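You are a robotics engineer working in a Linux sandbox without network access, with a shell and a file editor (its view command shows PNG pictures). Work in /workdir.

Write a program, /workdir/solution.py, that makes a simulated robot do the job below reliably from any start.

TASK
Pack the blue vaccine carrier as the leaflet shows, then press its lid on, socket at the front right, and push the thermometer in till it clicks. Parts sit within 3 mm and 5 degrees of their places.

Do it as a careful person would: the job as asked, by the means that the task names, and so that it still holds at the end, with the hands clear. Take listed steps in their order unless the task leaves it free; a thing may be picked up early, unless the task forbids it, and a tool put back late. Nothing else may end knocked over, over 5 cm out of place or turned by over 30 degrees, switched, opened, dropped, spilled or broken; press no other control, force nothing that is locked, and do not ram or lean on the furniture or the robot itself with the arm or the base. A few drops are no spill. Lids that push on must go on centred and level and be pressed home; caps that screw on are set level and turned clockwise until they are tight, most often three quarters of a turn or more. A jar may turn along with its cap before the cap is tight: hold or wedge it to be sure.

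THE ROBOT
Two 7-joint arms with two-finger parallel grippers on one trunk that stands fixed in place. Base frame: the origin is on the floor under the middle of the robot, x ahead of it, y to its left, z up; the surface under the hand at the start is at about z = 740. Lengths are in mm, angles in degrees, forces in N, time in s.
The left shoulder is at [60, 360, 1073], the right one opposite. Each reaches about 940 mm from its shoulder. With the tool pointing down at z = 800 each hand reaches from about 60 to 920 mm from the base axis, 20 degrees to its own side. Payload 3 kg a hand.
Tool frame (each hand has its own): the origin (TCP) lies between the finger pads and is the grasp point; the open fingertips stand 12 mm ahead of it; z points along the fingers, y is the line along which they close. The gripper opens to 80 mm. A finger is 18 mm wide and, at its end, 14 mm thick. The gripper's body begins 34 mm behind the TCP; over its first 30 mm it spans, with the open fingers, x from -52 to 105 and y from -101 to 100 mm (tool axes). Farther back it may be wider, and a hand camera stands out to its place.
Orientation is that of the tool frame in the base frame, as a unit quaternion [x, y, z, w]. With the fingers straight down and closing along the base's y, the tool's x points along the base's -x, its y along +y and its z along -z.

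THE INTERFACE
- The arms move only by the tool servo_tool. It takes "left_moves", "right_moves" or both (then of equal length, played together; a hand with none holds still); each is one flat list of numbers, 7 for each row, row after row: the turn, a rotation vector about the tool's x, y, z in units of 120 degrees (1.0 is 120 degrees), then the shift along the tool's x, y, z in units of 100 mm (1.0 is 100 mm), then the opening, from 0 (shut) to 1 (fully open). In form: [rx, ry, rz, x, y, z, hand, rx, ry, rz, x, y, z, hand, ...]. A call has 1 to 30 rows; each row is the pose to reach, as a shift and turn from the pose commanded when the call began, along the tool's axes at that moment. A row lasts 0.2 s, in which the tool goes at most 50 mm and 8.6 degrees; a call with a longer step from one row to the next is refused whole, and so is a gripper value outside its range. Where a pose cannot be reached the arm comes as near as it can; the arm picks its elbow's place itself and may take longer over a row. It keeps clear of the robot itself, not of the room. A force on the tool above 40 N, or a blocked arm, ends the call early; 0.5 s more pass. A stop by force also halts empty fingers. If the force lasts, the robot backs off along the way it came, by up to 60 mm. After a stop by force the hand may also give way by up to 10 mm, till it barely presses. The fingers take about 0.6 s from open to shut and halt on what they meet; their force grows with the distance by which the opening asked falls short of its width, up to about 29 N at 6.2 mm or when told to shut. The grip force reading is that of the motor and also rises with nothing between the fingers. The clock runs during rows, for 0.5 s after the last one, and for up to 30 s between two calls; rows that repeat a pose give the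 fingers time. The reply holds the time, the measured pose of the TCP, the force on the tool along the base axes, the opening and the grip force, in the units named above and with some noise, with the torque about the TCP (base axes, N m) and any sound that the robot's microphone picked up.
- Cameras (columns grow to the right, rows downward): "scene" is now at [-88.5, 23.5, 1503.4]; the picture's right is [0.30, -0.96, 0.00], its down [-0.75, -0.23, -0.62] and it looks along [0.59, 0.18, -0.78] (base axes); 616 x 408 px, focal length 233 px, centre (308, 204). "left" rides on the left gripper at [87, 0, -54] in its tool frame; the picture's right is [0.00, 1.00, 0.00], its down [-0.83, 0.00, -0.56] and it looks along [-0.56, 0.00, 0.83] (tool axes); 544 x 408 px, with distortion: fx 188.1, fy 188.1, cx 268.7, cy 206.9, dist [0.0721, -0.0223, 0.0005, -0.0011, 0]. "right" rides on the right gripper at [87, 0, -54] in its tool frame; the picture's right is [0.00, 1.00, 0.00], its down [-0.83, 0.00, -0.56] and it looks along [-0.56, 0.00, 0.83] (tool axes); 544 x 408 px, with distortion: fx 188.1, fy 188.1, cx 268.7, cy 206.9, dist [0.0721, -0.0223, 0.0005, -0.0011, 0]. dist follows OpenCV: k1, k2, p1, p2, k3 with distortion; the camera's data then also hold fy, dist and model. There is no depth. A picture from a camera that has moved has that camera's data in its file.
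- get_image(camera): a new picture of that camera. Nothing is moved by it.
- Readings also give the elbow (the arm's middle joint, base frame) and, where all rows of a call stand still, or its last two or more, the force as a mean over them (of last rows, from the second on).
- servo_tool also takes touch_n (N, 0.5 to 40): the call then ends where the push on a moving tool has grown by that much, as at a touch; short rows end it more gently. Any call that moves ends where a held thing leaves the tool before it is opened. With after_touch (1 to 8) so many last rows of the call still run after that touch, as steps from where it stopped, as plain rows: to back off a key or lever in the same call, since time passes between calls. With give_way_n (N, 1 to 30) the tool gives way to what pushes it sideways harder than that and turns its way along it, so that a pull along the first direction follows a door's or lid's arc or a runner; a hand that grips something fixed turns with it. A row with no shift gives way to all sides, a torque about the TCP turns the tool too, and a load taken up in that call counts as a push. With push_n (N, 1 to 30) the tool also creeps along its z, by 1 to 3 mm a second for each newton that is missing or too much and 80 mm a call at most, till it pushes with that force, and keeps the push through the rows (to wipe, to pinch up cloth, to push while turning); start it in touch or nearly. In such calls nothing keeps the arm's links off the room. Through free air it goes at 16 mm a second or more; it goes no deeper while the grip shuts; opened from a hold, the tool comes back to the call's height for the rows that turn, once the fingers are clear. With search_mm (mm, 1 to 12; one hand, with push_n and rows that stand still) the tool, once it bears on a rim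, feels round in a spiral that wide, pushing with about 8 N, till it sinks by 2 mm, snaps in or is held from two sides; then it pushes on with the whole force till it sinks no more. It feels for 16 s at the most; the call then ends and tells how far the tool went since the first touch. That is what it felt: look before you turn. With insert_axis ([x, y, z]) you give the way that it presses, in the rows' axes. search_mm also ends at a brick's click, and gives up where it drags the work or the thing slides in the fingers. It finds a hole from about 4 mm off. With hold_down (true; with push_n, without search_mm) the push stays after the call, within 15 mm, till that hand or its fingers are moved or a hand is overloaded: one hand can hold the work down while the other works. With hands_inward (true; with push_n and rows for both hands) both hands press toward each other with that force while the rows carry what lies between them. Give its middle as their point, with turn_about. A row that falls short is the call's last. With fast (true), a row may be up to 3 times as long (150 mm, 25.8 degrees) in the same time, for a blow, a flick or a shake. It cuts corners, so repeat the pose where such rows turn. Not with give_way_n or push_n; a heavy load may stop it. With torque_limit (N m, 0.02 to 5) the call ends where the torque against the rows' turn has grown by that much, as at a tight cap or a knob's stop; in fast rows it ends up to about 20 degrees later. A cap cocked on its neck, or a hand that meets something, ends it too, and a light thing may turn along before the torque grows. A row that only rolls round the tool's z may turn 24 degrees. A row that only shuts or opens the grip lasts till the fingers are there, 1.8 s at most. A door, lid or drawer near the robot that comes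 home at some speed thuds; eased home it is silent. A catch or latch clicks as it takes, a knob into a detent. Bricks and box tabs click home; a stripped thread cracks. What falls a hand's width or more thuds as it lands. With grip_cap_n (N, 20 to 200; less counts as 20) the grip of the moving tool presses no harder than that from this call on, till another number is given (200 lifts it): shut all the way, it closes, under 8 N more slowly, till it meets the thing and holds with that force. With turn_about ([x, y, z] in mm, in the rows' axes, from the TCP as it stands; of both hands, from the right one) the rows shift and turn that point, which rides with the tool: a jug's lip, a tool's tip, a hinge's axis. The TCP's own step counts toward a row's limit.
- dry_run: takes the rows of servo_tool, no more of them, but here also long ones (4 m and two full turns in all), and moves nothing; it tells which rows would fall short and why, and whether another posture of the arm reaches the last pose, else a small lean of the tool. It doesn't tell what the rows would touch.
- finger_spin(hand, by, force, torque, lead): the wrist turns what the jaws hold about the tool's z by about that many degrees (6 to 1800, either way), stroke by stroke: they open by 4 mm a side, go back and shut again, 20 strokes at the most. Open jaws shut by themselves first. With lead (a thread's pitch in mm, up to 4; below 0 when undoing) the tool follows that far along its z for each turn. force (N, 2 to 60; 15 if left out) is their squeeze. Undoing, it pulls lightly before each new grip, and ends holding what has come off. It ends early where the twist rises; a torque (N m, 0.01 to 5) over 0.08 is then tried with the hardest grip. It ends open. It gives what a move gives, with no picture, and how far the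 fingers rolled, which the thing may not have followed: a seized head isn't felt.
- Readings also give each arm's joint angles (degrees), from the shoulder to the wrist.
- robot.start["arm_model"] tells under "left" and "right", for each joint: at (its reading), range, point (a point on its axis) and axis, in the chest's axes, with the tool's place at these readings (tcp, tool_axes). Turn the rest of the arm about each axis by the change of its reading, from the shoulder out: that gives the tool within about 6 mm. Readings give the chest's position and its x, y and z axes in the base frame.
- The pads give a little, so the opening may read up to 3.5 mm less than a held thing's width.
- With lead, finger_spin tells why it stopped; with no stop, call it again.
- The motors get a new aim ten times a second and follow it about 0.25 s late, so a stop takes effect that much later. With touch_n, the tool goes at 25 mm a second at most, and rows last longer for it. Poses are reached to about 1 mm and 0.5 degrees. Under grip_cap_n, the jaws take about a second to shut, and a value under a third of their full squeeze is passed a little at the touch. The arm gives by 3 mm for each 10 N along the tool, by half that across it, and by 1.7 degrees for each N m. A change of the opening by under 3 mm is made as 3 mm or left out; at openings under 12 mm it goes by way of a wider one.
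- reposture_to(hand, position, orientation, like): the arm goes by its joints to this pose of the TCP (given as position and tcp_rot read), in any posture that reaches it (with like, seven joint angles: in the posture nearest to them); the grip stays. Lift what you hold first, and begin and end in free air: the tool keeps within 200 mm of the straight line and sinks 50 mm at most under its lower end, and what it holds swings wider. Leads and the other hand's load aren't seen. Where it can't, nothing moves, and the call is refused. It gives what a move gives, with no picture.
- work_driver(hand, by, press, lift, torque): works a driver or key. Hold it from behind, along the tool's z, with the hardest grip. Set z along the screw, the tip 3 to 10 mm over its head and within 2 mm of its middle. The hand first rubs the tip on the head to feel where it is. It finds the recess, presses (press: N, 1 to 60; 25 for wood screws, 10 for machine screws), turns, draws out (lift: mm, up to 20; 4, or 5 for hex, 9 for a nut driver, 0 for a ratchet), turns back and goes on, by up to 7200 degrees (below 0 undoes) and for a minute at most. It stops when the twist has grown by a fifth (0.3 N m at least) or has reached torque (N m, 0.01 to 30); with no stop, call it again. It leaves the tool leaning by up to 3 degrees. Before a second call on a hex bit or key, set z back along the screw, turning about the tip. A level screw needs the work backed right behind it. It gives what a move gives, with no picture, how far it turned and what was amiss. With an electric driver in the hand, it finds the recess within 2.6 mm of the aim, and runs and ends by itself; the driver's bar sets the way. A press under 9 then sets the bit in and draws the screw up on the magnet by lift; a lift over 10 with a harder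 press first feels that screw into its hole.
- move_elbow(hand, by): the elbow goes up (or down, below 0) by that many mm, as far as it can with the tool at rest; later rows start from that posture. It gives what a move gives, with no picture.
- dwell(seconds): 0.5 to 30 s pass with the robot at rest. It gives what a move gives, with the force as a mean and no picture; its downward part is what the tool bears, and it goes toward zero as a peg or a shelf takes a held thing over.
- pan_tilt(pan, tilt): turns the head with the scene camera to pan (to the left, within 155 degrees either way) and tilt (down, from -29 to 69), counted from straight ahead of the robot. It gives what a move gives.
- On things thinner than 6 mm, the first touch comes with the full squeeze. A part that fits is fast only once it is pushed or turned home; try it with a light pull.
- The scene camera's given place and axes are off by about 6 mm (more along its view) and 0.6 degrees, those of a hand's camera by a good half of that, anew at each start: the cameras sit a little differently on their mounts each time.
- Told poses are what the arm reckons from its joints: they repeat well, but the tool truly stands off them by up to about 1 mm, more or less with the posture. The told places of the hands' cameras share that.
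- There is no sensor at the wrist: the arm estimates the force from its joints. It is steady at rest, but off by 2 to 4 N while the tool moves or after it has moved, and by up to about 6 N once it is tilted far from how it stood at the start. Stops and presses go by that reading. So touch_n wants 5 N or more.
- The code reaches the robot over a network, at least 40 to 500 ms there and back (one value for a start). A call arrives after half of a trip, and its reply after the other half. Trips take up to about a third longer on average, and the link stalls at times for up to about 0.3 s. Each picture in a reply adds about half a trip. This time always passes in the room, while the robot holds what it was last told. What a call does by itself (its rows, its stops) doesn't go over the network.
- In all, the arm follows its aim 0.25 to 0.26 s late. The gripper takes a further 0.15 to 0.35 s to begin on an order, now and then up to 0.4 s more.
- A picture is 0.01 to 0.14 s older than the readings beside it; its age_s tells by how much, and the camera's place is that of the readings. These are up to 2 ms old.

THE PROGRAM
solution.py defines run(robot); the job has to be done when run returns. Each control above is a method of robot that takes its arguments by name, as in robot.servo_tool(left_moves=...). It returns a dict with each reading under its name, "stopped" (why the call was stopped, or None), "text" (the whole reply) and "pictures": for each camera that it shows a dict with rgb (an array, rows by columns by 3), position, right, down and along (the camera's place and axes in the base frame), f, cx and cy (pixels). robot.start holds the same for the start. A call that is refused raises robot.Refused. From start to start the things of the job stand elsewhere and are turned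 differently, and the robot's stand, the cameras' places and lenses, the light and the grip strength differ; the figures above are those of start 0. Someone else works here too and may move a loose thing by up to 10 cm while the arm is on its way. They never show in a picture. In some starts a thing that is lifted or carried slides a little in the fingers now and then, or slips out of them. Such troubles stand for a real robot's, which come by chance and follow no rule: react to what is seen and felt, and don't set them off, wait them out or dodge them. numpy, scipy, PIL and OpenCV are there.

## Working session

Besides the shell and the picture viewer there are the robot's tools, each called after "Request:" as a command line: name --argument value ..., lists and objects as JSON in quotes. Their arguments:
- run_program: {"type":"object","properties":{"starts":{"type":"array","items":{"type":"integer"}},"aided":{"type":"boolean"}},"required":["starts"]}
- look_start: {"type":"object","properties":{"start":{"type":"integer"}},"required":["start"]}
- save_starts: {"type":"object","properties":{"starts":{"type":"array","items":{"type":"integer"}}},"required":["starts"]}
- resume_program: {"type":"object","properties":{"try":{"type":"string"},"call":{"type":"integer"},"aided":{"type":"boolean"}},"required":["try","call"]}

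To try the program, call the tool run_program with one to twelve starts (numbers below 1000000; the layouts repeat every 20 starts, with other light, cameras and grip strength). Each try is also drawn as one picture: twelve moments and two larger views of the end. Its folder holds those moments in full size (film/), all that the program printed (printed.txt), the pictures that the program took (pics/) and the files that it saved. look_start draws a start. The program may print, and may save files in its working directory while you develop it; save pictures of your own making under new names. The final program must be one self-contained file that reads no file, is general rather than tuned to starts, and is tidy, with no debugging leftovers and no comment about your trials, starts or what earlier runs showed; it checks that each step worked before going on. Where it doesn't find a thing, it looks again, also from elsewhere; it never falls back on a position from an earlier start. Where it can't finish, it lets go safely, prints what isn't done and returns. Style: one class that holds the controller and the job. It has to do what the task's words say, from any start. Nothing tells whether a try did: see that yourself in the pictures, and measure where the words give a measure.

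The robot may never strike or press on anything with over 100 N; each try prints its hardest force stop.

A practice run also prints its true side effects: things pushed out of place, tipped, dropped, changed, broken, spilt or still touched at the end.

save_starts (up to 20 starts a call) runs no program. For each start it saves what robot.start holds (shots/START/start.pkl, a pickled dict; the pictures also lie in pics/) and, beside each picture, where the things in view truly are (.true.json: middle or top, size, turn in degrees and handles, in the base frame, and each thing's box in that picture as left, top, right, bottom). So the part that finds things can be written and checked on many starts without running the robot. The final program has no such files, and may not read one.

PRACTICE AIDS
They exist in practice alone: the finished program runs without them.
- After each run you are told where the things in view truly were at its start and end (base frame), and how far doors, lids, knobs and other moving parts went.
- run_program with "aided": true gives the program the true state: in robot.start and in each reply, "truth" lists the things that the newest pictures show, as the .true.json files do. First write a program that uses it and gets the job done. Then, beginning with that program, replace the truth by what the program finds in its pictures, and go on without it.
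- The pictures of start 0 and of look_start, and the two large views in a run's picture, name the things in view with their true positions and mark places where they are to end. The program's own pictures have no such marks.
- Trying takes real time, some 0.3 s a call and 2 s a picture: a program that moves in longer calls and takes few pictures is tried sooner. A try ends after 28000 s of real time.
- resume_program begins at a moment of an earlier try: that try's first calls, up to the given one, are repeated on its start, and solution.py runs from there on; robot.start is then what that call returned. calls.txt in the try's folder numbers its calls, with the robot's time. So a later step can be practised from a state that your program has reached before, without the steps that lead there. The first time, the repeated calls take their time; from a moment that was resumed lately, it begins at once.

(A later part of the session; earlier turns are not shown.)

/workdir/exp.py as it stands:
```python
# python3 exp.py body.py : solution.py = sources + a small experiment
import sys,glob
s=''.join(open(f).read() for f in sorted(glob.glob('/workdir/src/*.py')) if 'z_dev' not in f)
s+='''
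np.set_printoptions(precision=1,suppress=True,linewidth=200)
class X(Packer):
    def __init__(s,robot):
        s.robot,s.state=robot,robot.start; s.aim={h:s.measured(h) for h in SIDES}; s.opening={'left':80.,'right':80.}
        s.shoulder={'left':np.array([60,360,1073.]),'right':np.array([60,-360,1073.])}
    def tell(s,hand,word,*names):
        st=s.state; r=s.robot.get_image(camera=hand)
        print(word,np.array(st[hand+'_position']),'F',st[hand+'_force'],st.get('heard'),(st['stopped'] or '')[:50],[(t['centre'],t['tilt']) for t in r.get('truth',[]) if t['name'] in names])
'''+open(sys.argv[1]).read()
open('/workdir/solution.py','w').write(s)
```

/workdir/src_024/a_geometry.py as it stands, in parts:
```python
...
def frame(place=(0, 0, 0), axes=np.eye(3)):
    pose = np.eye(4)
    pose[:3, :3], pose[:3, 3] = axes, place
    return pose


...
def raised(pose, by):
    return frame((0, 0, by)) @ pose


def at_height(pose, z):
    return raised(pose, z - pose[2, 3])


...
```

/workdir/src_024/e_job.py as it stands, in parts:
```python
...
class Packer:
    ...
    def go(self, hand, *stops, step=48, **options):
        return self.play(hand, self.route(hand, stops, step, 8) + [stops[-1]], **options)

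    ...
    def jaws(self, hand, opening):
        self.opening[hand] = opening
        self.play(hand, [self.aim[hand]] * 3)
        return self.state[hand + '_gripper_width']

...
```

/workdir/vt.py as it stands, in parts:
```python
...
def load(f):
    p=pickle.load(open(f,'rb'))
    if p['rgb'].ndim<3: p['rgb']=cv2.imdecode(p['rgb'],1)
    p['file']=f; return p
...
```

Request:
run_program --starts '[105,106,107,108,109,110,111,112,113,114,115,116]'

```text
start 105: the program ran to its end; ended at 686 s after 385 calls; force stops 0; side effects: none; picture: runs/025_start105/film.png
truly, at the start (base frame, mm): insulated carrier middle [619.0, 57.0, 808.0], turned -90.0 degrees; ice pack middle [423.0, 425.0, 787.0], turned -84.0 degrees; ice pack middle [437.0, 285.0, 787.0], turned -84.0 degrees; ice pack middle [540.0, 239.0, 787.0], turned -179.0 degrees; ice pack middle [663.0, 260.0, 787.0], turned 6.0 degrees; vial rack middle [482.0, -162.0, 785.0], turned -85.0 degrees; vaccine vial middle [527.0, -250.0, 771.0], turned 120.0 degrees; vaccine vial middle [609.0, -337.0, 771.0], turned 30.0 degrees; vaccine vial middle [474.0, -242.0, 771.0], turned 7.0 degrees; vaccine vial middle [545.0, -296.0, 771.0], turned 77.0 degrees; foam pad middle [641.0, -183.0, 760.0], turned -85.0 degrees; carrier lid middle [593.0, 403.0, 776.0], turned -84.0 degrees; dial thermometer middle [678.0, -335.0, 760.0], turned -85.0 degrees; vial tray middle [584.0, -238.0, 750.0], turned -85.0 degrees
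truly, at the end (base frame, mm): insulated carrier middle [619.0, 57.0, 808.0], turned -90.0 degrees; carrier lid middle [619.0, 57.0, 897.0], turned -90.0 degrees; dial thermometer middle [559.0, -3.0, 915.0], turned -81.0 degrees; ice pack tray middle [552.0, 363.0, 746.0], turned -84.0 degrees
The carrier is packed and shut, and the thermometer is in its socket.

start 106: the program ran to its end; ended at 596 s after 332 calls; force stops 0; side effects: none; picture: runs/025_start106/film.png
truly, at the start (base frame, mm): insulated carrier middle [499.0, 83.0, 808.0], turned -89.0 degrees; ice pack middle [342.0, 479.0, 787.0], turned -95.0 degrees; ice pack middle [330.0, 340.0, 787.0], turned -95.0 degrees; ice pack middle [420.0, 284.0, 787.0], turned -5.0 degrees; ice pack middle [547.0, 273.0, 787.0], turned -5.0 degrees; vial rack middle [378.0, -113.0, 785.0], turned -94.0 degrees; vaccine vial middle [414.0, -226.0, 771.0], turned -94.0 degrees; vaccine vial middle [496.0, -308.0, 771.0], turned -175.0 degrees; vaccine vial middle [373.0, -187.0, 771.0], turned -111.0 degrees; vaccine vial middle [386.0, -271.0, 771.0], turned -137.0 degrees; foam pad middle [532.0, -160.0, 760.0], turned -94.0 degrees; carrier lid middle [505.0, 426.0, 776.0], turned -95.0 degrees; dial thermometer middle [569.0, -286.0, 758.0], turned 117.0 degrees; vial tray middle [466.0, -205.0, 750.0], turned -94.0 degrees; vaccine carrier leaflet middle [865.0, 215.0, 873.0], turned -94.0 degrees
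truly, at the end (base frame, mm): insulated carrier middle [499.0, 83.0, 808.0], turned -89.0 degrees; carrier lid middle [499.0, 83.0, 897.0], turned -89.0 degrees; dial thermometer middle [440.0, 22.0, 915.0], turned 102.0 degrees; ice pack tray middle [457.0, 394.0, 746.0], turned -95.0 degrees
The carrier is packed and shut, and the thermometer is in its socket.

start 107: the program ran to its end; ended at 644 s after 361 calls; force stops 0; side effects: none; picture: runs/025_start107/film.png
truly, at the start (base frame, mm): insulated carrier middle [632.0, 191.0, 808.0], turned -90.0 degrees; ice pack middle [471.0, 595.0, 787.0], turned -87.0 degrees; ice pack middle [479.0, 456.0, 787.0], turned -87.0 degrees; ice pack middle [575.0, 413.0, 787.0], turned 3.0 degrees; ice pack middle [703.0, 420.0, 787.0], turned 3.0 degrees; vial rack middle [521.0, -29.0, 785.0], turned 176.0 degrees; vaccine vial middle [579.0, -162.0, 771.0], turned -149.0 degrees; vaccine vial middle [464.0, -162.0, 771.0], turned 63.0 degrees; vaccine vial middle [516.0, -127.0, 771.0], turned -17.0 degrees; vaccine vial middle [501.0, -219.0, 771.0], turned 157.0 degrees; foam pad middle [683.0, -44.0, 760.0], turned -87.0 degrees; carrier lid middle [640.0, 566.0, 776.0], turned -87.0 degrees; dial thermometer middle [673.0, -173.0, 758.0], turned 15.0 degrees; vial tray middle [608.0, -90.0, 750.0], turned -90.0 degrees; ice pack tray middle [597.0, 527.0, 746.0], turned -87.0 degrees
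truly, at the end (base frame, mm): insulated carrier middle [632.0, 191.0, 808.0], turned -90.0 degrees; carrier lid middle [632.0, 191.0, 897.0], turned -90.0 degrees; dial thermometer middle [572.0, 130.0, 915.0], turned 1.0 degrees; ice pack tray middle [597.0, 527.0, 746.0], turned -87.0 degrees
The carrier is packed and shut, and the thermometer is in its socket.

start 108: the program ran to its end; ended at 561 s after 326 calls; force stops 0; side effects: none; picture: runs/025_start108/film.png
truly, at the start (base frame, mm): insulated carrier middle [461.0, 48.0, 808.0], turned -85.0 degrees; ice pack middle [337.0, 425.0, 787.0], turned -89.0 degrees; ice pack middle [339.0, 285.0, 787.0], turned -89.0 degrees; ice pack middle [433.0, 238.0, 787.0], turned 1.0 degrees; ice pack middle [561.0, 240.0, 787.0], turned 1.0 degrees; vial rack middle [367.0, -150.0, 785.0], turned -94.0 degrees; vaccine vial middle [480.0, -353.0, 771.0], turned 59.0 degrees; vaccine vial middle [380.0, -328.0, 771.0], turned 24.0 degrees; vaccine vial middle [426.0, -310.0, 771.0], turned 166.0 degrees; vaccine vial middle [388.0, -234.0, 771.0], turned 63.0 degrees; foam pad middle [521.0, -197.0, 760.0], turned -94.0 degrees; carrier lid middle [505.0, 388.0, 776.0], turned -89.0 degrees; dial thermometer middle [532.0, -354.0, 760.0], turned -94.0 degrees; vial tray middle [455.0, -242.0, 750.0], turned -94.0 degrees; vaccine carrier leaflet middle [832.0, 19.0, 873.0], turned -82.0 degrees
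truly, at the end (base frame, mm): insulated carrier middle [461.0, 48.0, 808.0], turned -85.0 degrees; carrier lid middle [461.0, 48.0, 897.0], turned -85.0 degrees; dial thermometer middle [406.0, -16.0, 915.0], turned -92.0 degrees; ice pack tray middle [460.0, 352.0, 746.0], turned -89.0 degrees
The carrier is packed and shut, and the thermometer is in its socket.

start 109: the program ran to its end; ended at 1561 s after 700 calls; force stops 0; side effects: none; picture: runs/025_start109/film.png
truly, at the start (base frame, mm): insulated carrier middle [607.0, 218.0, 808.0], turned -89.0 degrees; ice pack middle [486.0, 591.0, 787.0], turned -86.0 degrees; ice pack middle [485.0, 440.0, 787.0], turned 107.0 degrees; ice pack middle [593.0, 411.0, 787.0], turned 4.0 degrees; ice pack middle [721.0, 420.0, 787.0], turned 4.0 degrees; vial rack middle [550.0, -7.0, 785.0], turned -96.0 degrees; vaccine vial middle [638.0, -160.0, 771.0], turned 24.0 degrees; vaccine vial middle [574.0, -167.0, 771.0], turned -102.0 degrees; vaccine vial middle [569.0, -100.0, 771.0], turned -22.0 degrees; vaccine vial middle [513.0, -127.0, 771.0], turned -129.0 degrees; foam pad middle [703.0, -58.0, 760.0], turned -96.0 degrees; carrier lid middle [655.0, 564.0, 776.0], turned -86.0 degrees; dial thermometer middle [683.0, -196.0, 758.0], turned -94.0 degrees; vial tray middle [636.0, -101.0, 750.0], turned -96.0 degrees; ice pack tray middle [613.0, 525.0, 746.0], turned -86.0 degrees
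truly, at the end (base frame, mm): insulated carrier middle [607.0, 218.0, 808.0], turned -89.0 degrees; ice pack middle [672.0, 220.0, 803.0], turned 91.0 degrees; ice pack middle [609.0, 154.0, 803.0], turned 1.0 degrees; ice pack middle [606.0, 284.0, 803.0], turned 1.0 degrees; vial rack middle [606.0, 219.0, 801.0], turned -89.0 degrees; vaccine vial middle [573.0, -165.0, 771.0], turned -168.0 degrees; vaccine vial middle [624.0, 219.0, 794.0], turned 175.0 degrees; vaccine vial middle [633.0, 246.0, 810.0], turned -122.0 degrees; foam pad middle [703.0, -58.0, 760.0], turned -96.0 degrees; carrier lid middle [655.0, 564.0, 776.0], turned -86.0 degrees; dial thermometer middle [683.0, -196.0, 758.0], turned -94.0 degrees; ice pack tray middle [613.0, 525.0, 746.0], turned -86.0 degrees
Stopped, as the vial is not to be found or does not go in. Not in place: 3 x vial, 1 x foam pad, 1 x lid, 1 x thermometer.

start 110: the program ran to its end; ended at 577 s after 311 calls; force stops 0; side effects: none; picture: runs/025_start110/film.png
truly, at the start (base frame, mm): insulated carrier middle [601.0, 161.0, 808.0], turned -90.0 degrees; ice pack middle [449.0, 510.0, 787.0], turned -88.0 degrees; ice pack middle [455.0, 370.0, 787.0], turned -88.0 degrees; ice pack middle [551.0, 326.0, 787.0], turned 2.0 degrees; ice pack middle [679.0, 331.0, 787.0], turned 2.0 degrees; vial rack middle [457.0, -54.0, 785.0], turned -84.0 degrees; vaccine vial middle [451.0, -256.0, 771.0], turned -149.0 degrees; vaccine vial middle [554.0, -227.0, 771.0], turned -89.0 degrees; vaccine vial middle [597.0, -219.0, 771.0], turned -4.0 degrees; vaccine vial middle [455.0, -163.0, 771.0], turned 123.0 degrees; foam pad middle [625.0, -108.0, 760.0], turned 8.0 degrees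; carrier lid middle [618.0, 478.0, 776.0], turned -88.0 degrees; dial thermometer middle [656.0, -224.0, 760.0], turned -84.0 degrees; vial tray middle [561.0, -129.0, 750.0], turned -84.0 degrees; ice pack tray middle [574.0, 440.0, 746.0], turned -88.0 degrees
truly, at the end (base frame, mm): insulated carrier middle [601.0, 161.0, 808.0], turned -90.0 degrees; carrier lid middle [601.0, 161.0, 897.0], turned -90.0 degrees; dial thermometer middle [541.0, 101.0, 915.0], turned -80.0 degrees; ice pack tray middle [574.0, 440.0, 746.0], turned -88.0 degrees
The carrier is packed and shut, and the thermometer is in its socket.

start 111: the program ran to its end; ended at 603 s after 340 calls; force stops 0; side effects: none; picture: runs/025_start111/film.png
truly, at the start (base frame, mm): insulated carrier middle [484.0, 139.0, 808.0], turned -90.0 degrees; ice pack middle [328.0, 569.0, 787.0], turned 81.0 degrees; ice pack middle [281.0, 434.0, 787.0], turned -105.0 degrees; ice pack middle [359.0, 363.0, 787.0], turned -15.0 degrees; ice pack middle [482.0, 330.0, 787.0], turned -15.0 degrees; vial rack middle [313.0, -55.0, 785.0], turned -90.0 degrees; vaccine vial middle [349.0, -155.0, 771.0], turned -81.0 degrees; vaccine vial middle [408.0, -198.0, 771.0], turned -3.0 degrees; vaccine vial middle [550.0, -237.0, 771.0], turned 77.0 degrees; vaccine vial middle [266.0, -133.0, 771.0], turned 29.0 degrees; foam pad middle [470.0, -90.0, 760.0], turned -90.0 degrees; carrier lid middle [468.0, 488.0, 776.0], turned -105.0 degrees; dial thermometer middle [502.0, -212.0, 758.0], turned -90.0 degrees; vial tray middle [408.0, -140.0, 750.0], turned -90.0 degrees; vaccine carrier leaflet middle [783.0, 182.0, 873.0], turned -100.0 degrees
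truly, at the end (base frame, mm): insulated carrier middle [484.0, 139.0, 808.0], turned -90.0 degrees; carrier lid middle [484.0, 139.0, 897.0], turned -90.0 degrees; dial thermometer middle [425.0, 79.0, 915.0], turned -109.0 degrees; ice pack tray middle [415.0, 465.0, 746.0], turned -105.0 degrees
The carrier is packed and shut, and the thermometer is in its socket.

start 112: the program ran to its end; ended at 574 s after 312 calls; force stops 0; side effects: none; picture: runs/025_start112/film.png
truly, at the start (base frame, mm): insulated carrier middle [591.0, 60.0, 808.0], turned -90.0 degrees; ice pack middle [376.0, 422.0, 787.0], turned -81.0 degrees; ice pack middle [398.0, 284.0, 787.0], turned -81.0 degrees; ice pack middle [499.0, 252.0, 787.0], turned 9.0 degrees; ice pack middle [625.0, 272.0, 787.0], turned 9.0 degrees; vial rack middle [400.0, -157.0, 785.0], turned 96.0 degrees; vaccine vial middle [400.0, -249.0, 771.0], turned -179.0 degrees; vaccine vial middle [429.0, -336.0, 771.0], turned -7.0 degrees; vaccine vial middle [536.0, -341.0, 771.0], turned 68.0 degrees; vaccine vial middle [486.0, -314.0, 771.0], turned -99.0 degrees; foam pad middle [568.0, -191.0, 760.0], turned -90.0 degrees; carrier lid middle [547.0, 410.0, 776.0], turned -81.0 degrees; dial thermometer middle [590.0, -347.0, 760.0], turned -90.0 degrees; vaccine carrier leaflet middle [903.0, 111.0, 873.0], turned -108.0 degrees; ice pack tray middle [508.0, 368.0, 746.0], turned -81.0 degrees; vial tray middle [506.0, -241.0, 750.0], turned -90.0 degrees
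truly, at the end (base frame, mm): insulated carrier middle [591.0, 60.0, 808.0], turned -90.0 degrees; carrier lid middle [591.0, 60.0, 897.0], turned -90.0 degrees; dial thermometer middle [532.0, 0.0, 915.0], turned -90.0 degrees; ice pack tray middle [508.0, 368.0, 746.0], turned -81.0 degrees
The carrier is packed and shut, and the thermometer is in its socket.

start 113: the program ran to its end; ended at 617 s after 317 calls; force stops 0; side effects: none; picture: runs/025_start113/film.png
truly, at the start (base frame, mm): insulated carrier middle [466.0, 134.0, 808.0], turned -93.0 degrees; ice pack middle [350.0, 516.0, 787.0], turned -92.0 degrees; ice pack middle [346.0, 376.0, 787.0], turned -92.0 degrees; ice pack middle [438.0, 325.0, 787.0], turned -2.0 degrees; ice pack middle [566.0, 321.0, 787.0], turned -2.0 degrees; vial rack middle [369.0, -101.0, 785.0], turned -94.0 degrees; vaccine vial middle [325.0, -267.0, 771.0], turned 126.0 degrees; vaccine vial middle [372.0, -220.0, 771.0], turned -78.0 degrees; vaccine vial middle [313.0, -212.0, 771.0], turned -55.0 degrees; vaccine vial middle [472.0, -285.0, 771.0], turned -46.0 degrees; foam pad middle [523.0, -147.0, 760.0], turned -94.0 degrees; carrier lid middle [516.0, 472.0, 776.0], turned -92.0 degrees; dial thermometer middle [534.0, -304.0, 760.0], turned -94.0 degrees; vial tray middle [457.0, -193.0, 750.0], turned -94.0 degrees; ice pack tray middle [470.0, 437.0, 746.0], turned -92.0 degrees
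truly, at the end (base frame, mm): insulated carrier middle [466.0, 134.0, 808.0], turned -93.0 degrees; carrier lid middle [466.0, 134.0, 897.0], turned -93.0 degrees; dial thermometer middle [402.0, 77.0, 915.0], turned -97.0 degrees; ice pack tray middle [470.0, 437.0, 746.0], turned -92.0 degrees
The carrier is packed and shut, and the thermometer is in its socket.

start 114: the program ran to its end; ended at 687 s after 327 calls; force stops 0; side effects: none; picture: runs/025_start114/film.png
truly, at the start (base frame, mm): insulated carrier middle [518.0, 127.0, 808.0], turned -109.0 degrees; ice pack middle [329.0, 514.0, 787.0], turned -91.0 degrees; ice pack middle [326.0, 375.0, 787.0], turned -91.0 degrees; ice pack middle [420.0, 325.0, 787.0], turned -1.0 degrees; ice pack middle [548.0, 323.0, 787.0], turned -1.0 degrees; vial rack middle [415.0, -142.0, 785.0], turned 11.0 degrees; vaccine vial middle [457.0, -238.0, 771.0], turned -84.0 degrees; vaccine vial middle [493.0, -275.0, 771.0], turned 41.0 degrees; vaccine vial middle [370.0, -235.0, 771.0], turned -75.0 degrees; vaccine vial middle [370.0, -305.0, 771.0], turned 52.0 degrees; foam pad middle [561.0, -152.0, 760.0], turned -84.0 degrees; carrier lid middle [495.0, 473.0, 776.0], turned -91.0 degrees; dial thermometer middle [600.0, -303.0, 760.0], turned -84.0 degrees; vial tray middle [504.0, -208.0, 750.0], turned -84.0 degrees
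truly, at the end (base frame, mm): insulated carrier middle [518.0, 127.0, 808.0], turned -109.0 degrees; carrier lid middle [518.0, 127.0, 897.0], turned -109.0 degrees; dial thermometer middle [442.0, 90.0, 915.0], turned -84.0 degrees; ice pack tray middle [450.0, 437.0, 746.0], turned -91.0 degrees
The carrier is packed and shut, and the thermometer is in its socket.

start 115: the program ran to its end; ended at 648 s after 360 calls; force stops 1, the hardest at 40 N; side effects: none; picture: runs/025_start115/film.png
truly, at the start (base frame, mm): insulated carrier middle [487.0, 217.0, 808.0], turned -86.0 degrees; ice pack middle [298.0, 615.0, 787.0], turned 122.0 degrees; ice pack middle [303.0, 454.0, 787.0], turned -84.0 degrees; ice pack middle [401.0, 416.0, 787.0], turned 6.0 degrees; ice pack middle [529.0, 428.0, 787.0], turned 6.0 degrees; vial rack middle [331.0, -9.0, 785.0], turned -84.0 degrees; vaccine vial middle [400.0, -160.0, 771.0], turned -154.0 degrees; vaccine vial middle [441.0, -202.0, 771.0], turned -156.0 degrees; vaccine vial middle [301.0, -146.0, 771.0], turned -107.0 degrees; vaccine vial middle [302.0, -220.0, 771.0], turned -3.0 degrees; foam pad middle [490.0, -28.0, 760.0], turned -84.0 degrees; carrier lid middle [459.0, 571.0, 776.0], turned -84.0 degrees; dial thermometer middle [556.0, -188.0, 758.0], turned 62.0 degrees; vaccine carrier leaflet middle [832.0, 230.0, 873.0], turned -76.0 degrees; ice pack tray middle [418.0, 531.0, 746.0], turned -84.0 degrees; vial tray middle [433.0, -84.0, 750.0], turned -84.0 degrees
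truly, at the end (base frame, mm): insulated carrier middle [487.0, 217.0, 808.0], turned -86.0 degrees; carrier lid middle [487.0, 217.0, 897.0], turned -86.0 degrees; dial thermometer middle [431.0, 152.0, 915.0], turned 71.0 degrees; ice pack tray middle [418.0, 531.0, 746.0], turned -84.0 degrees
The carrier is packed and shut, and the thermometer is in its socket.

start 116: the program ran to its end; ended at 576 s after 328 calls; force stops 0; side effects: none; picture: runs/025_start116/film.png
truly, at the start (base frame, mm): insulated carrier middle [599.0, 215.0, 808.0], turned -89.0 degrees; ice pack middle [419.0, 569.0, 787.0], turned -90.0 degrees; ice pack middle [420.0, 429.0, 787.0], turned -90.0 degrees; ice pack middle [514.0, 382.0, 787.0], turned 0.0 degrees; ice pack middle [642.0, 382.0, 787.0], turned 0.0 degrees; vial rack middle [477.0, -20.0, 785.0], turned -84.0 degrees; vaccine vial middle [525.0, -175.0, 771.0], turned 177.0 degrees; vaccine vial middle [573.0, -219.0, 771.0], turned 12.0 degrees; vaccine vial middle [496.0, -95.0, 771.0], turned -138.0 degrees; vaccine vial middle [617.0, -209.0, 771.0], turned 70.0 degrees; foam pad middle [636.0, -37.0, 760.0], turned -84.0 degrees; carrier lid middle [587.0, 531.0, 776.0], turned -90.0 degrees; dial thermometer middle [676.0, -188.0, 760.0], turned -84.0 degrees; vial tray middle [580.0, -94.0, 750.0], turned -84.0 degrees; ice pack tray middle [542.0, 495.0, 746.0], turned -90.0 degrees
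truly, at the end (base frame, mm): insulated carrier middle [534.0, 187.0, 808.0], turned -88.0 degrees; carrier lid middle [534.0, 187.0, 897.0], turned -88.0 degrees; dial thermometer middle [475.0, 125.0, 915.0], turned -80.0 degrees; ice pack tray middle [542.0, 495.0, 746.0], turned -90.0 degrees
The carrier is packed and shut, and the thermometer is in its socket.
```

View /workdir/runs/025_start109/film.png

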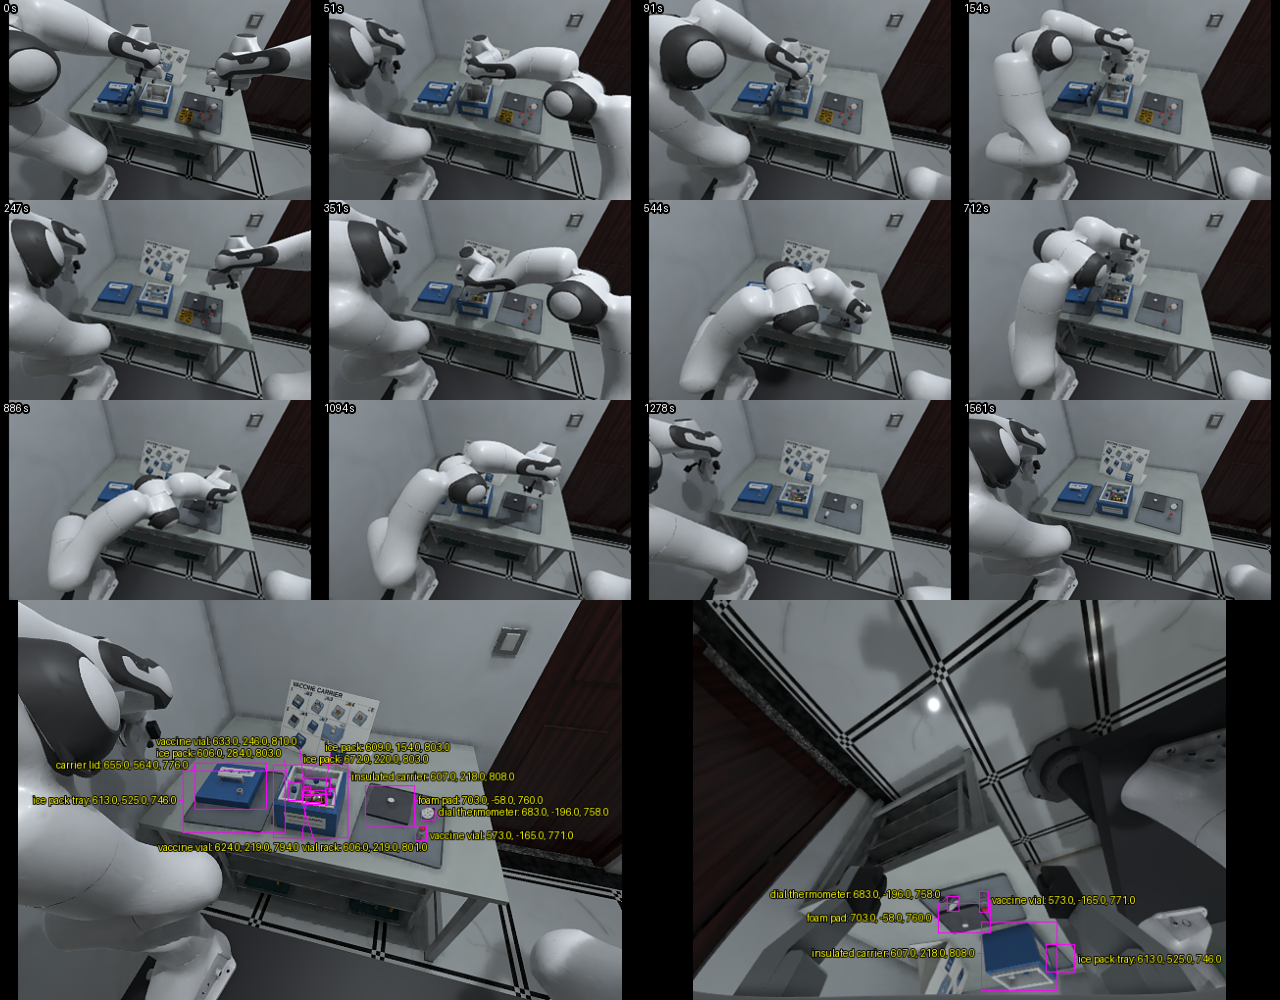

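```bash
cd /workdir; ls runs/025_start109 runs/025_start109/pics | head -30; ls runs/025_start109/pics | wc -l; head -5 runs/025_start109/calls.txt | cut -c1-200; grep -n -i -E "stop|left the" runs/025_start109/calls.txt | head -30 | cut -c1-220; grep -n -i -E "stop|left the" runs/025_start115/calls.txt | head | cut -c1-220
```

```text
runs/025_start109:
calls.txt
film
film.png
pics
printed.txt
solution.py

runs/025_start109/pics:
000_left.json
000_left.png
000_right.json
000_right.png
000_scene.json
000_scene.png
005_left.json
005_left.png
007_left.json
007_left.png
010_left.json
010_left.png
013_left.json
013_left.png
015_left.json
015_left.png
018_left.json
018_left.png
025_right.json
025_right.png
027_right.json
362
1 2.5 s servo_tool
2 5.7 s servo_tool
3 7.5 s servo_tool
4 7.7 s get_image
5 10.5 s servo_tool
```

```bash
cd /workdir && cat > lspics.py <<'EOF'
import sys,glob,json,os
d=sys.argv[1]; T={int(l.split()[0]):l.split()[1] for l in open(d+'/calls.txt')}
for f in sorted(glob.glob(d+'/pics/*.json')):
    n=int(os.path.basename(f).split('_')[0])
    if int(sys.argv[2])<=n<=int(sys.argv[3]): j=json.load(open(f)); print(os.path.basename(f)[:-5],T.get(n),[round(x) for x in j['position']],end=' | ')
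EOF
python3 lspics.py runs/025_start109 130 330; echo; awk '$1>160 && $1<260 {printf "%s:%s:%s ",$1,$2,substr($4,1,3)}' runs/025_start109/calls.txt
```

```text
134_left 271.8 [606, 240, 1029] | 143_left 289.0 [607, 252, 1060] | 149_right 299.7 [404, -134, 1033] | 151_right 304.1 [556, -212, 1032] | 158_left 320.7 [464, 1, 949] | 162_left 331.9 [465, 3, 879] | 166_left 336.7 [521, 216, 1027] | 180_left 363.2 [574, 218, 1059] | 187_right 376.7 [656, -99, 927] | 190_right 386.6 [655, -99, 856] | 194_right 392.0 [668, 194, 1005] | 202_right 403.6 [670, 194, 899] | 213_right 440.9 [642, 220, 1059] | 220_left 455.3 [487, -168, 927] | 223_left 465.0 [488, -168, 858] | 232_left 486.9 [574, 216, 1060] | 234_left 491.1 [581, 239, 1060] | 236_left 499.3 [581, 239, 1060] | 238_left 503.6 [599, 245, 1016] | 240_left 507.7 [547, 166, 1015] | 242_left 511.5 [626, 176, 1044] | 245_left 520.3 [605, 131, 1043] | 252_left 536.7 [428, -127, 929] | 255_left 541.5 [426, -127, 857] | 259_left 550.4 [545, 190, 1005] | 265_left 565.9 [547, 194, 1006] | 270_left 577.3 [545, 194, 1006] | 276_left 592.0 [424, -125, 1006] | 284_left 611.7 [575, 219, 1060] | 287_left 620.4 [524, -44, 1016] | 289_left 622.8 [440, -89, 1015] | 291_left 628.8 [480, -81, 1044] | 293_left 631.0 [475, -147, 1043] | 297_left 642.6 [426, -124, 929] | 301_left 651.6 [427, -125, 859] | 305_left 662.7 [546, 191, 1008] | 310_left 674.0 [546, 194, 1006] | 316_left 688.3 [545, 194, 1006] | 321_left 703.1 [427, -125, 1006] | 330_left 721.5 [574, 220, 1059] | 
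161:326.0:ser 162:331.9:ser 163:333.1:ser 164:334.3:ser 165:335.5:ser 166:336.7:ser 167:336.9:get 168:338.3:ser 169:339.5:ser 170:340.8:ser 171:342.0:ser 172:343.4:ser 173:345.2:ser 174:346.9:ser 175:348.7:ser 176:350.9:ser 177:351.2:get 178:353.3:ser 179:356.9:ser 180:363.2:ser 181:363.5:dry 182:370.0:ser 183:370.2:get 184:372.2:ser 185:374.5:ser 186:374.8:get 187:376.7:ser 188:381.1:ser 189:384.8:ser 190:386.6:ser 191:388.4:ser 192:389.9:ser 193:391.7:ser 194:392.0:get 195:394.7:ser 196:395.0:get 197:396.5:ser 198:396.9:get 199:399.4:ser 200:399.7:get 201:403.2:ser 202:403.6:get 203:406.2:ser 204:406.5:get 205:411.8:ser 206:412.1:get 207:426.0:ser 208:429.8:rep 209:430.5:dry 210:437.3:ser 211:438.6:ser 212:438.8:get 213:440.9:ser 214:443.1:ser 215:443.4:get 216:445.4:ser 217:449.6:ser 218:453.6:ser 219:453.9:get 220:455.3:ser 221:460.7:ser 222:463.8:ser 223:465.0:ser 224:465.3:get 225:466.8:ser 226:472.2:ser 227:475.4:ser 228:476.6:ser 229:476.9:get 230:478.3:ser 231:483.7:ser 232:486.9:ser 233:490.9:ser 234:491.1:get 235:492.4:ser 236:499.3:ser 237:501.8:ser 238:503.6:ser 239:505.4:ser 240:507.7:ser 241:511.1:ser 242:511.5:get 243:516.5:ser 244:516.7:get 245:520.3:ser 246:520.5:get 247:522.7:ser 248:522.9:get 249:528.6:ser 250:528.9:get 251:529.9:dry 252:536.7:ser 253:539.1:ser 254:539.4:get 255:541.5:ser 256:543.7:ser 257:544.0:get 258:546.0:ser 259:550.4:ser 
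```

```bash
cd /workdir && cat > rawshow.py <<'EOF'
import sys,glob,cv2,numpy as np
d=sys.argv[1]; ims=[]
for n in sys.argv[2:]:
    f=glob.glob(f'{d}/pics/{int(n):03d}_*.png')[0]; im=cv2.imread(f)[::-1,::-1].astype(np.float32); im=(255*(im/np.percentile(im,99.5)).clip(0,1)**0.75).astype(np.uint8)
    im=cv2.resize(im,None,fx=1.5 if len(sys.argv)<7 else 1,fy=1.5 if len(sys.argv)<7 else 1,interpolation=cv2.INTER_CUBIC); cv2.putText(im,f.split('/')[-1],(5,18),0,0.6,(0,0,255),2); ims.append(im)
c=2 if len(ims)<5 else 3
while len(ims)%c: ims.append(ims[0]*0)
cv2.imwrite('pics/m.png',np.vstack([np.hstack(ims[i:i+c]) for i in range(0,len(ims),c)]))
EOF
python3 rawshow.py runs/025_start109 194 202 213 220 223 232 234 259 265; awk '$1>=206 && $1<=236' runs/025_start109/calls.txt | tr '\n' ';'; cat runs/025_start109/pics/223_left.json | head -c 600
```

```text
206 412.1 s get_image;207 426.0 s servo_tool;208 429.8 s reposture_to;209 430.5 s dry_run;210 437.3 s servo_tool;211 438.6 s servo_tool;212 438.8 s get_image;213 440.9 s servo_tool;214 443.1 s servo_tool;215 443.4 s get_image;216 445.4 s servo_tool;217 449.6 s servo_tool;218 453.6 s servo_tool;219 453.9 s get_image;220 455.3 s servo_tool;221 460.7 s servo_tool;222 463.8 s servo_tool;223 465.0 s servo_tool;224 465.3 s get_image;225 466.8 s servo_tool;226 472.2 s servo_tool;227 475.4 s servo_tool;228 476.6 s servo_tool;229 476.9 s get_image;230 478.3 s servo_tool;231 483.7 s servo_tool;232 486.9 s servo_tool;233 490.9 s servo_tool;234 491.1 s get_image;235 492.4 s servo_tool;236 499.3 s servo_tool;{"position": [488.4, -167.7, 857.6], "right": [-0.0029, 1.0, 0.0054], "down": [0.8281, -0.0006, 0.5605], "along": [0.5605, 0.0061, -0.8281], "f": 188.1, "cx": 268.7, "cy": 206.9, "fy": 188.1, "dist": [0.0721, -0.0223, 0.0005, -0.0011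, 0], "model": "radial", "age_s": 0.1}
```

View /workdir/pics/m.png

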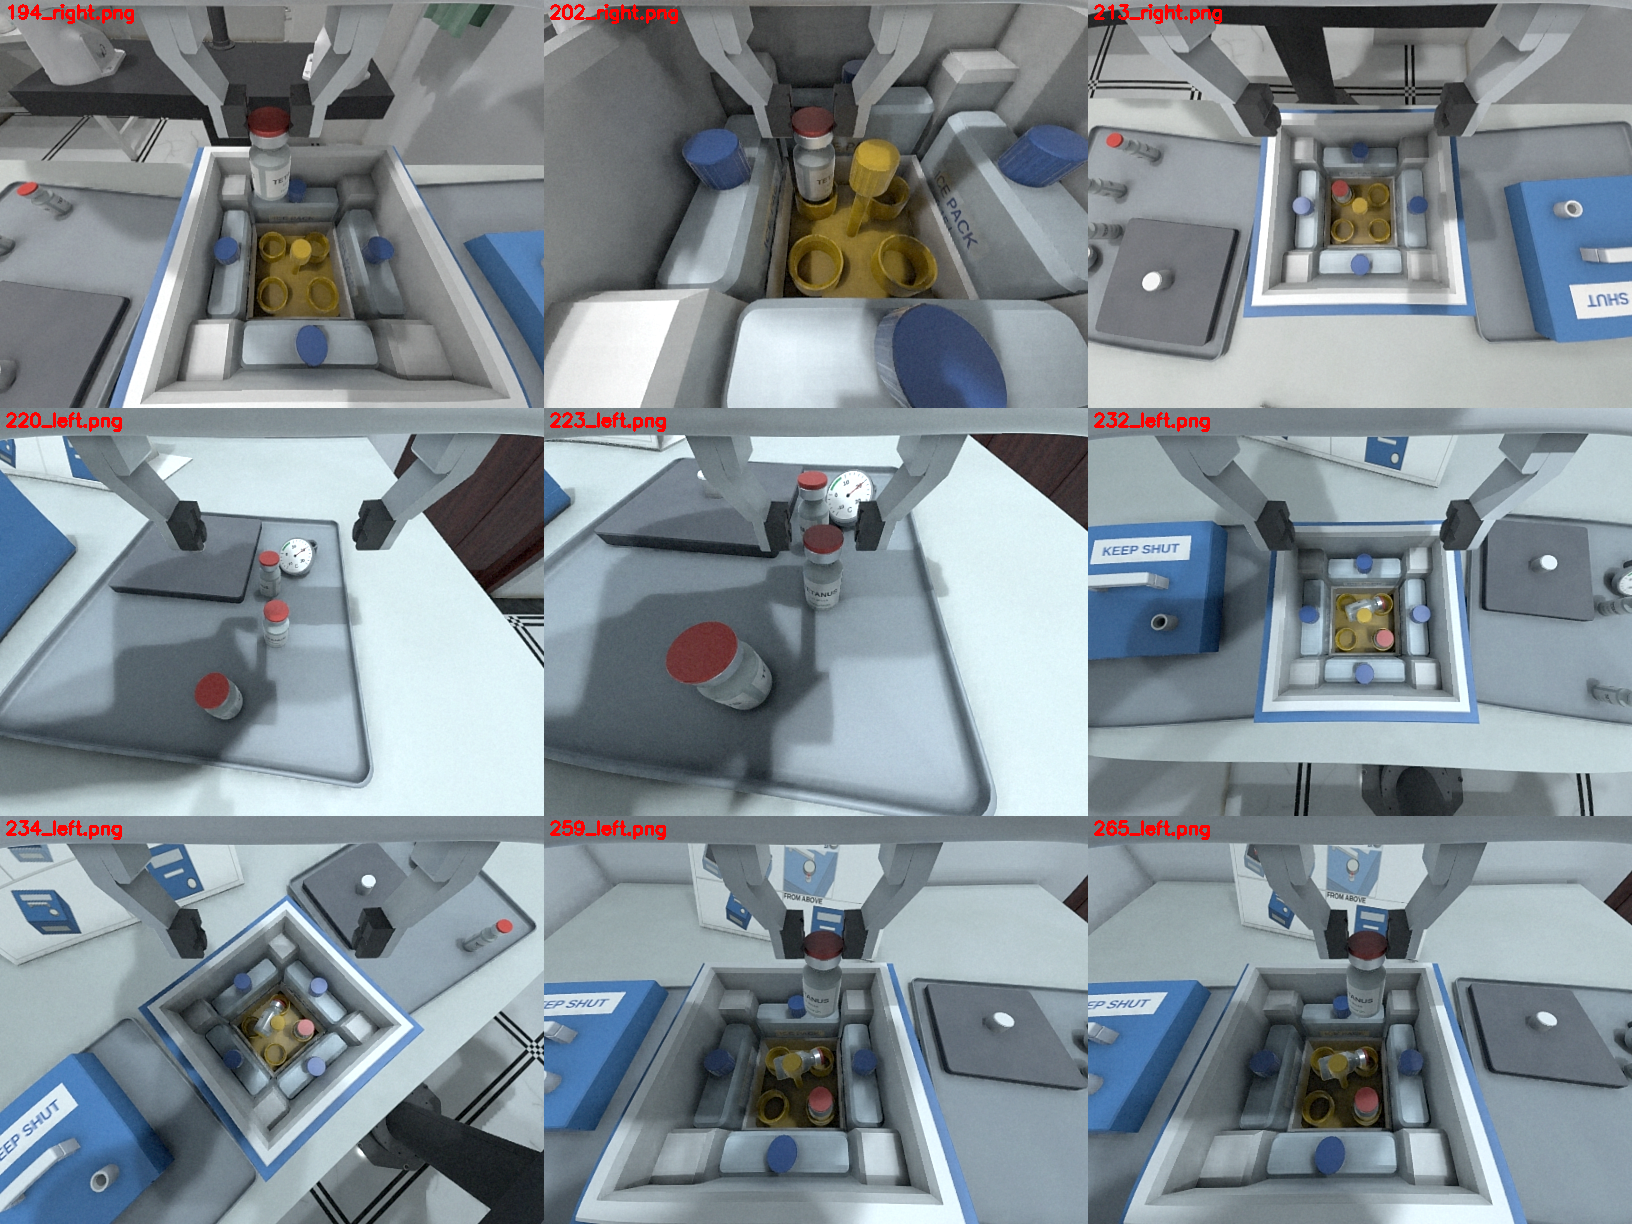

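```bash
cd /workdir && python3 - <<'EOF'
import glob,os,json
d='runs/025_start109'; C=[l.split() for l in open(d+'/calls.txt')]; G=[i for i,c in enumerate(C) if c[3]=='get_image']
P=[os.path.basename(f)[:-4] for f in sorted(glob.glob(d+'/pics/*.png')) if '000_' not in f]; print(len(G),len(P))
m=dict(zip(G,P))
for i,c in enumerate(C):
    if 160<=i<=200: print(*c,m.get(i,''))
EOF
grep -n "" runs/025_start115/calls.txt | wc -l; grep -c . runs/025_start115/printed.txt
```

```text
178 178
161 326.0 s servo_tool 
162 331.9 s servo_tool 
163 333.1 s servo_tool 
164 334.3 s servo_tool 
165 335.5 s servo_tool 
166 336.7 s servo_tool 
167 336.9 s get_image 202_right
168 338.3 s servo_tool 
169 339.5 s servo_tool 
170 340.8 s servo_tool 
171 342.0 s servo_tool 
172 343.4 s servo_tool 
173 345.2 s servo_tool 
174 346.9 s servo_tool 
175 348.7 s servo_tool 
176 350.9 s servo_tool 
177 351.2 s get_image 213_right
178 353.3 s servo_tool 
179 356.9 s servo_tool 
180 363.2 s servo_tool 
181 363.5 s dry_run 
182 370.0 s servo_tool 
183 370.2 s get_image 220_left
184 372.2 s servo_tool 
185 374.5 s servo_tool 
186 374.8 s get_image 223_left
187 376.7 s servo_tool 
188 381.1 s servo_tool 
189 384.8 s servo_tool 
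190 386.6 s servo_tool 
191 388.4 s servo_tool 
192 389.9 s servo_tool 
193 391.7 s servo_tool 
194 392.0 s get_image 232_left
195 394.7 s servo_tool 
196 395.0 s get_image 234_left
197 396.5 s servo_tool 
198 396.9 s get_image 236_left
199 399.4 s servo_tool 
200 399.7 s get_image 238_left
201 403.2 s servo_tool 
360
1
```

```bash
cd /workdir && grep -h "EVENT.*left the tool" runs/0{10,11,14,19,21,23,24}_*/log.txt | sed -e 's/.*stopped in//' -e 's/the held thing left the tool; the commanded pose is now the measured one//' | tr '\n' ';'; cat > e_carry.py <<'EOF'
DEEPER=0
def run(robot):
    s=X(robot); s.sounds=''; h='left'; s.opening[h]=34
    if DEEPER: s.go(h,raised(s.aim[h],-DEEPER))
    print(s.jaws(h,0)); s.tell(h,'gripped','vaccine vial') if DEEPER else None
    print(s.go(h,at_height(s.aim[h],952),step=12),s.state['stopped'],s.state[h+'_position'])
    print(s.go(h,frame((632,193,952),s.aim[h][:3,:3]),step=30),s.state['stopped']); s.tell(h,'carried','vaccine vial')
EOF
python3 exp.py e_carry.py
```

```text
 row 4 (left hand):  [497.9, 251.9, 904.3]; row 4 (left hand):  [437.7, 324.8, 897.7]; row 7 (left hand):  [324.0, -268.1, 942.8]; row 10 (left hand):  [498.1, 147.5, 858.1]; row 4 (left hand):  [419.6, 284.1, 898.3]; row 5 (right hand):  [339.0, 285.6, 930.6]; row 7 (left hand):  [304.0, 453.7, 878.5]; row 5 (left hand):  [596.0, 428.6, 857.3]; row 9 (left hand):  [592.8, 401.8, 877.4]; row 6 (left hand):  [297.8, 614.9, 869.3]; row 7 (left hand):  [455.1, 369.6, 875.9]; row 14 (right hand):  [623.8, -107.3, 898.4]; row 7 (left hand):  [334.1, 520.6, 874.5]; row 7 (left hand):  [412.8, 537.7, 886.5]; row 7 (left hand):  [423.3, 424.9, 883.5]; row 8 (left hand):  [565.0, 420.8, 926.3]; row 5 (left hand):  [437.6, 324.7, 860.9]; row 5 (right hand):  [328.5, -169.6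, 833.2]; row 7 (right hand):  [341.0, -226.0, 854.2]; row 7 (right hand):  [364.5, 50.4, 876.4];
```

Request:
resume_program --try "025_start109" --call 186 --aided true

```text
start 109: the program ran to its end; ended at 385 s after 4 calls; force stops 0; side effects: none; picture: runs/026_start109/film.png
truly, at the start (base frame, mm): insulated carrier middle [607.0, 218.0, 808.0], turned -89.0 degrees; ice pack middle [486.0, 591.0, 787.0], turned -86.0 degrees; ice pack middle [485.0, 440.0, 787.0], turned 107.0 degrees; ice pack middle [593.0, 411.0, 787.0], turned 4.0 degrees; ice pack middle [721.0, 420.0, 787.0], turned 4.0 degrees; vial rack middle [550.0, -7.0, 785.0], turned -96.0 degrees; vaccine vial middle [638.0, -160.0, 771.0], turned 24.0 degrees; vaccine vial middle [574.0, -167.0, 771.0], turned -102.0 degrees; vaccine vial middle [569.0, -100.0, 771.0], turned -22.0 degrees; vaccine vial middle [513.0, -127.0, 771.0], turned -129.0 degrees; foam pad middle [703.0, -58.0, 760.0], turned -96.0 degrees; carrier lid middle [655.0, 564.0, 776.0], turned -86.0 degrees; dial thermometer middle [683.0, -196.0, 758.0], turned -94.0 degrees; vial tray middle [636.0, -101.0, 750.0], turned -96.0 degrees; ice pack tray middle [613.0, 525.0, 746.0], turned -86.0 degrees
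truly, at the end (base frame, mm): insulated carrier middle [607.0, 218.0, 808.0], turned -89.0 degrees; ice pack middle [542.0, 218.0, 803.0], turned -89.0 degrees; ice pack middle [672.0, 220.0, 803.0], turned 91.0 degrees; ice pack middle [609.0, 154.0, 803.0], turned 1.0 degrees; ice pack middle [606.0, 284.0, 803.0], turned 1.0 degrees; vial rack middle [607.0, 219.0, 801.0], turned -89.0 degrees; vaccine vial middle [638.0, -160.0, 771.0], turned 24.0 degrees; vaccine vial middle [630.0, 200.0, 797.0], turned 35.0 degrees; vaccine vial middle [582.0, 192.0, 792.0], turned -21.0 degrees; vaccine vial middle [513.0, -127.0, 771.0], turned -129.0 degrees; foam pad middle [703.0, -58.0, 760.0], turned -96.0 degrees; carrier lid middle [655.0, 564.0, 776.0], turned -86.0 degrees; dial thermometer middle [683.0, -196.0, 758.0], turned -94.0 degrees; vial tray middle [636.0, -101.0, 750.0], turned -96.0 degrees; ice pack tray middle [613.0, 525.0, 746.0], turned -86.0 degrees; vaccine carrier leaflet middle [1014.0, 263.0, 873.0], turned -106.0 degrees
19.6
True None [574.7, -165.7, 952.1]
False stopped in row 16 (left hand): the held thing left the tool; the commanded pose is now the measured one
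carried [627.7 178.1 951.1] F [-0.3, 0.3, -0.9] None stopped in row 16 (left hand): the held thing left [([638.0, -160.0, 771.0], 0), ([630.0, 200.0, 797.0], 105), ([582.0, 192.0, 792.0], 0), ([513.0, -127.0, 771.0], 0)]
```

```bash
cd /workdir; sed -i 's/^DEEPER=0/DEEPER=2/' e_carry.py && python3 exp.py e_carry.py && tail -9 solution.py
```

```text
        st=s.state; r=s.robot.get_image(camera=hand)
        print(word,np.array(st[hand+'_position']),'F',st[hand+'_force'],st.get('heard'),(st['stopped'] or '')[:50],[(t['centre'],t['tilt']) for t in r.get('truth',[]) if t['name'] in names])
DEEPER=2
def run(robot):
    s=X(robot); s.sounds=''; h='left'; s.opening[h]=34
    if DEEPER: s.go(h,raised(s.aim[h],-DEEPER))
    print(s.jaws(h,0)); s.tell(h,'gripped','vaccine vial') if DEEPER else None
    print(s.go(h,at_height(s.aim[h],952),step=12),s.state['stopped'],s.state[h+'_position'])
    print(s.go(h,frame((632,193,952),s.aim[h][:3,:3]),step=30),s.state['stopped']); s.tell(h,'carried','vaccine vial')
```

Request:
resume_program --try "025_start109" --call 186 --aided true

```text
start 109: the program ran to its end; ended at 388 s after 6 calls; force stops 0; side effects: vc vial1 is still touched; picture: runs/027_start109/film.png
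truly, at the start (base frame, mm): insulated carrier middle [607.0, 218.0, 808.0], turned -89.0 degrees; ice pack middle [486.0, 591.0, 787.0], turned -86.0 degrees; ice pack middle [485.0, 440.0, 787.0], turned 107.0 degrees; ice pack middle [593.0, 411.0, 787.0], turned 4.0 degrees; ice pack middle [721.0, 420.0, 787.0], turned 4.0 degrees; vial rack middle [550.0, -7.0, 785.0], turned -96.0 degrees; vaccine vial middle [638.0, -160.0, 771.0], turned 24.0 degrees; vaccine vial middle [574.0, -167.0, 771.0], turned -102.0 degrees; vaccine vial middle [569.0, -100.0, 771.0], turned -22.0 degrees; vaccine vial middle [513.0, -127.0, 771.0], turned -129.0 degrees; foam pad middle [703.0, -58.0, 760.0], turned -96.0 degrees; carrier lid middle [655.0, 564.0, 776.0], turned -86.0 degrees; dial thermometer middle [683.0, -196.0, 758.0], turned -94.0 degrees; vial tray middle [636.0, -101.0, 750.0], turned -96.0 degrees; ice pack tray middle [613.0, 525.0, 746.0], turned -86.0 degrees
truly, at the end (base frame, mm): insulated carrier middle [607.0, 218.0, 808.0], turned -89.0 degrees; ice pack middle [542.0, 218.0, 803.0], turned -89.0 degrees; ice pack middle [672.0, 220.0, 803.0], turned 91.0 degrees; ice pack middle [609.0, 154.0, 803.0], turned 1.0 degrees; ice pack middle [606.0, 284.0, 803.0], turned 1.0 degrees; vial rack middle [607.0, 219.0, 801.0], turned -89.0 degrees; vaccine vial middle [638.0, -160.0, 771.0], turned 24.0 degrees; vaccine vial middle [629.0, 193.0, 920.0], turned -102.0 degrees; vaccine vial middle [582.0, 192.0, 792.0], turned -22.0 degrees; vaccine vial middle [513.0, -127.0, 771.0], turned -129.0 degrees; foam pad middle [703.0, -58.0, 760.0], turned -96.0 degrees; carrier lid middle [655.0, 564.0, 776.0], turned -86.0 degrees; dial thermometer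 middle [683.0, -196.0, 758.0], turned -94.0 degrees; vial tray middle [636.0, -101.0, 750.0], turned -96.0 degrees; ice pack tray middle [613.0, 525.0, 746.0], turned -86.0 degrees; vaccine carrier leaflet middle [1014.0, 263.0, 873.0], turned -106.0 degrees
19.9
gripped [ 574.7 -166.8  801.8] F [-0.4, 1.1, 0.8] None  [([638.0, -160.0, 771.0], 0), ([574.0, -167.0, 771.0], 0), ([513.0, -127.0, 771.0], 0)]
True None [574.3, -165.8, 952.0]
True None
carried [629.8 194.  951.3] F [0.5, 1.5, -0.7] None  [([638.0, -160.0, 771.0], 0), ([629.0, 193.0, 920.0], 0), ([582.0, 192.0, 792.0], 0), ([513.0, -127.0, 771.0], 0)]
```

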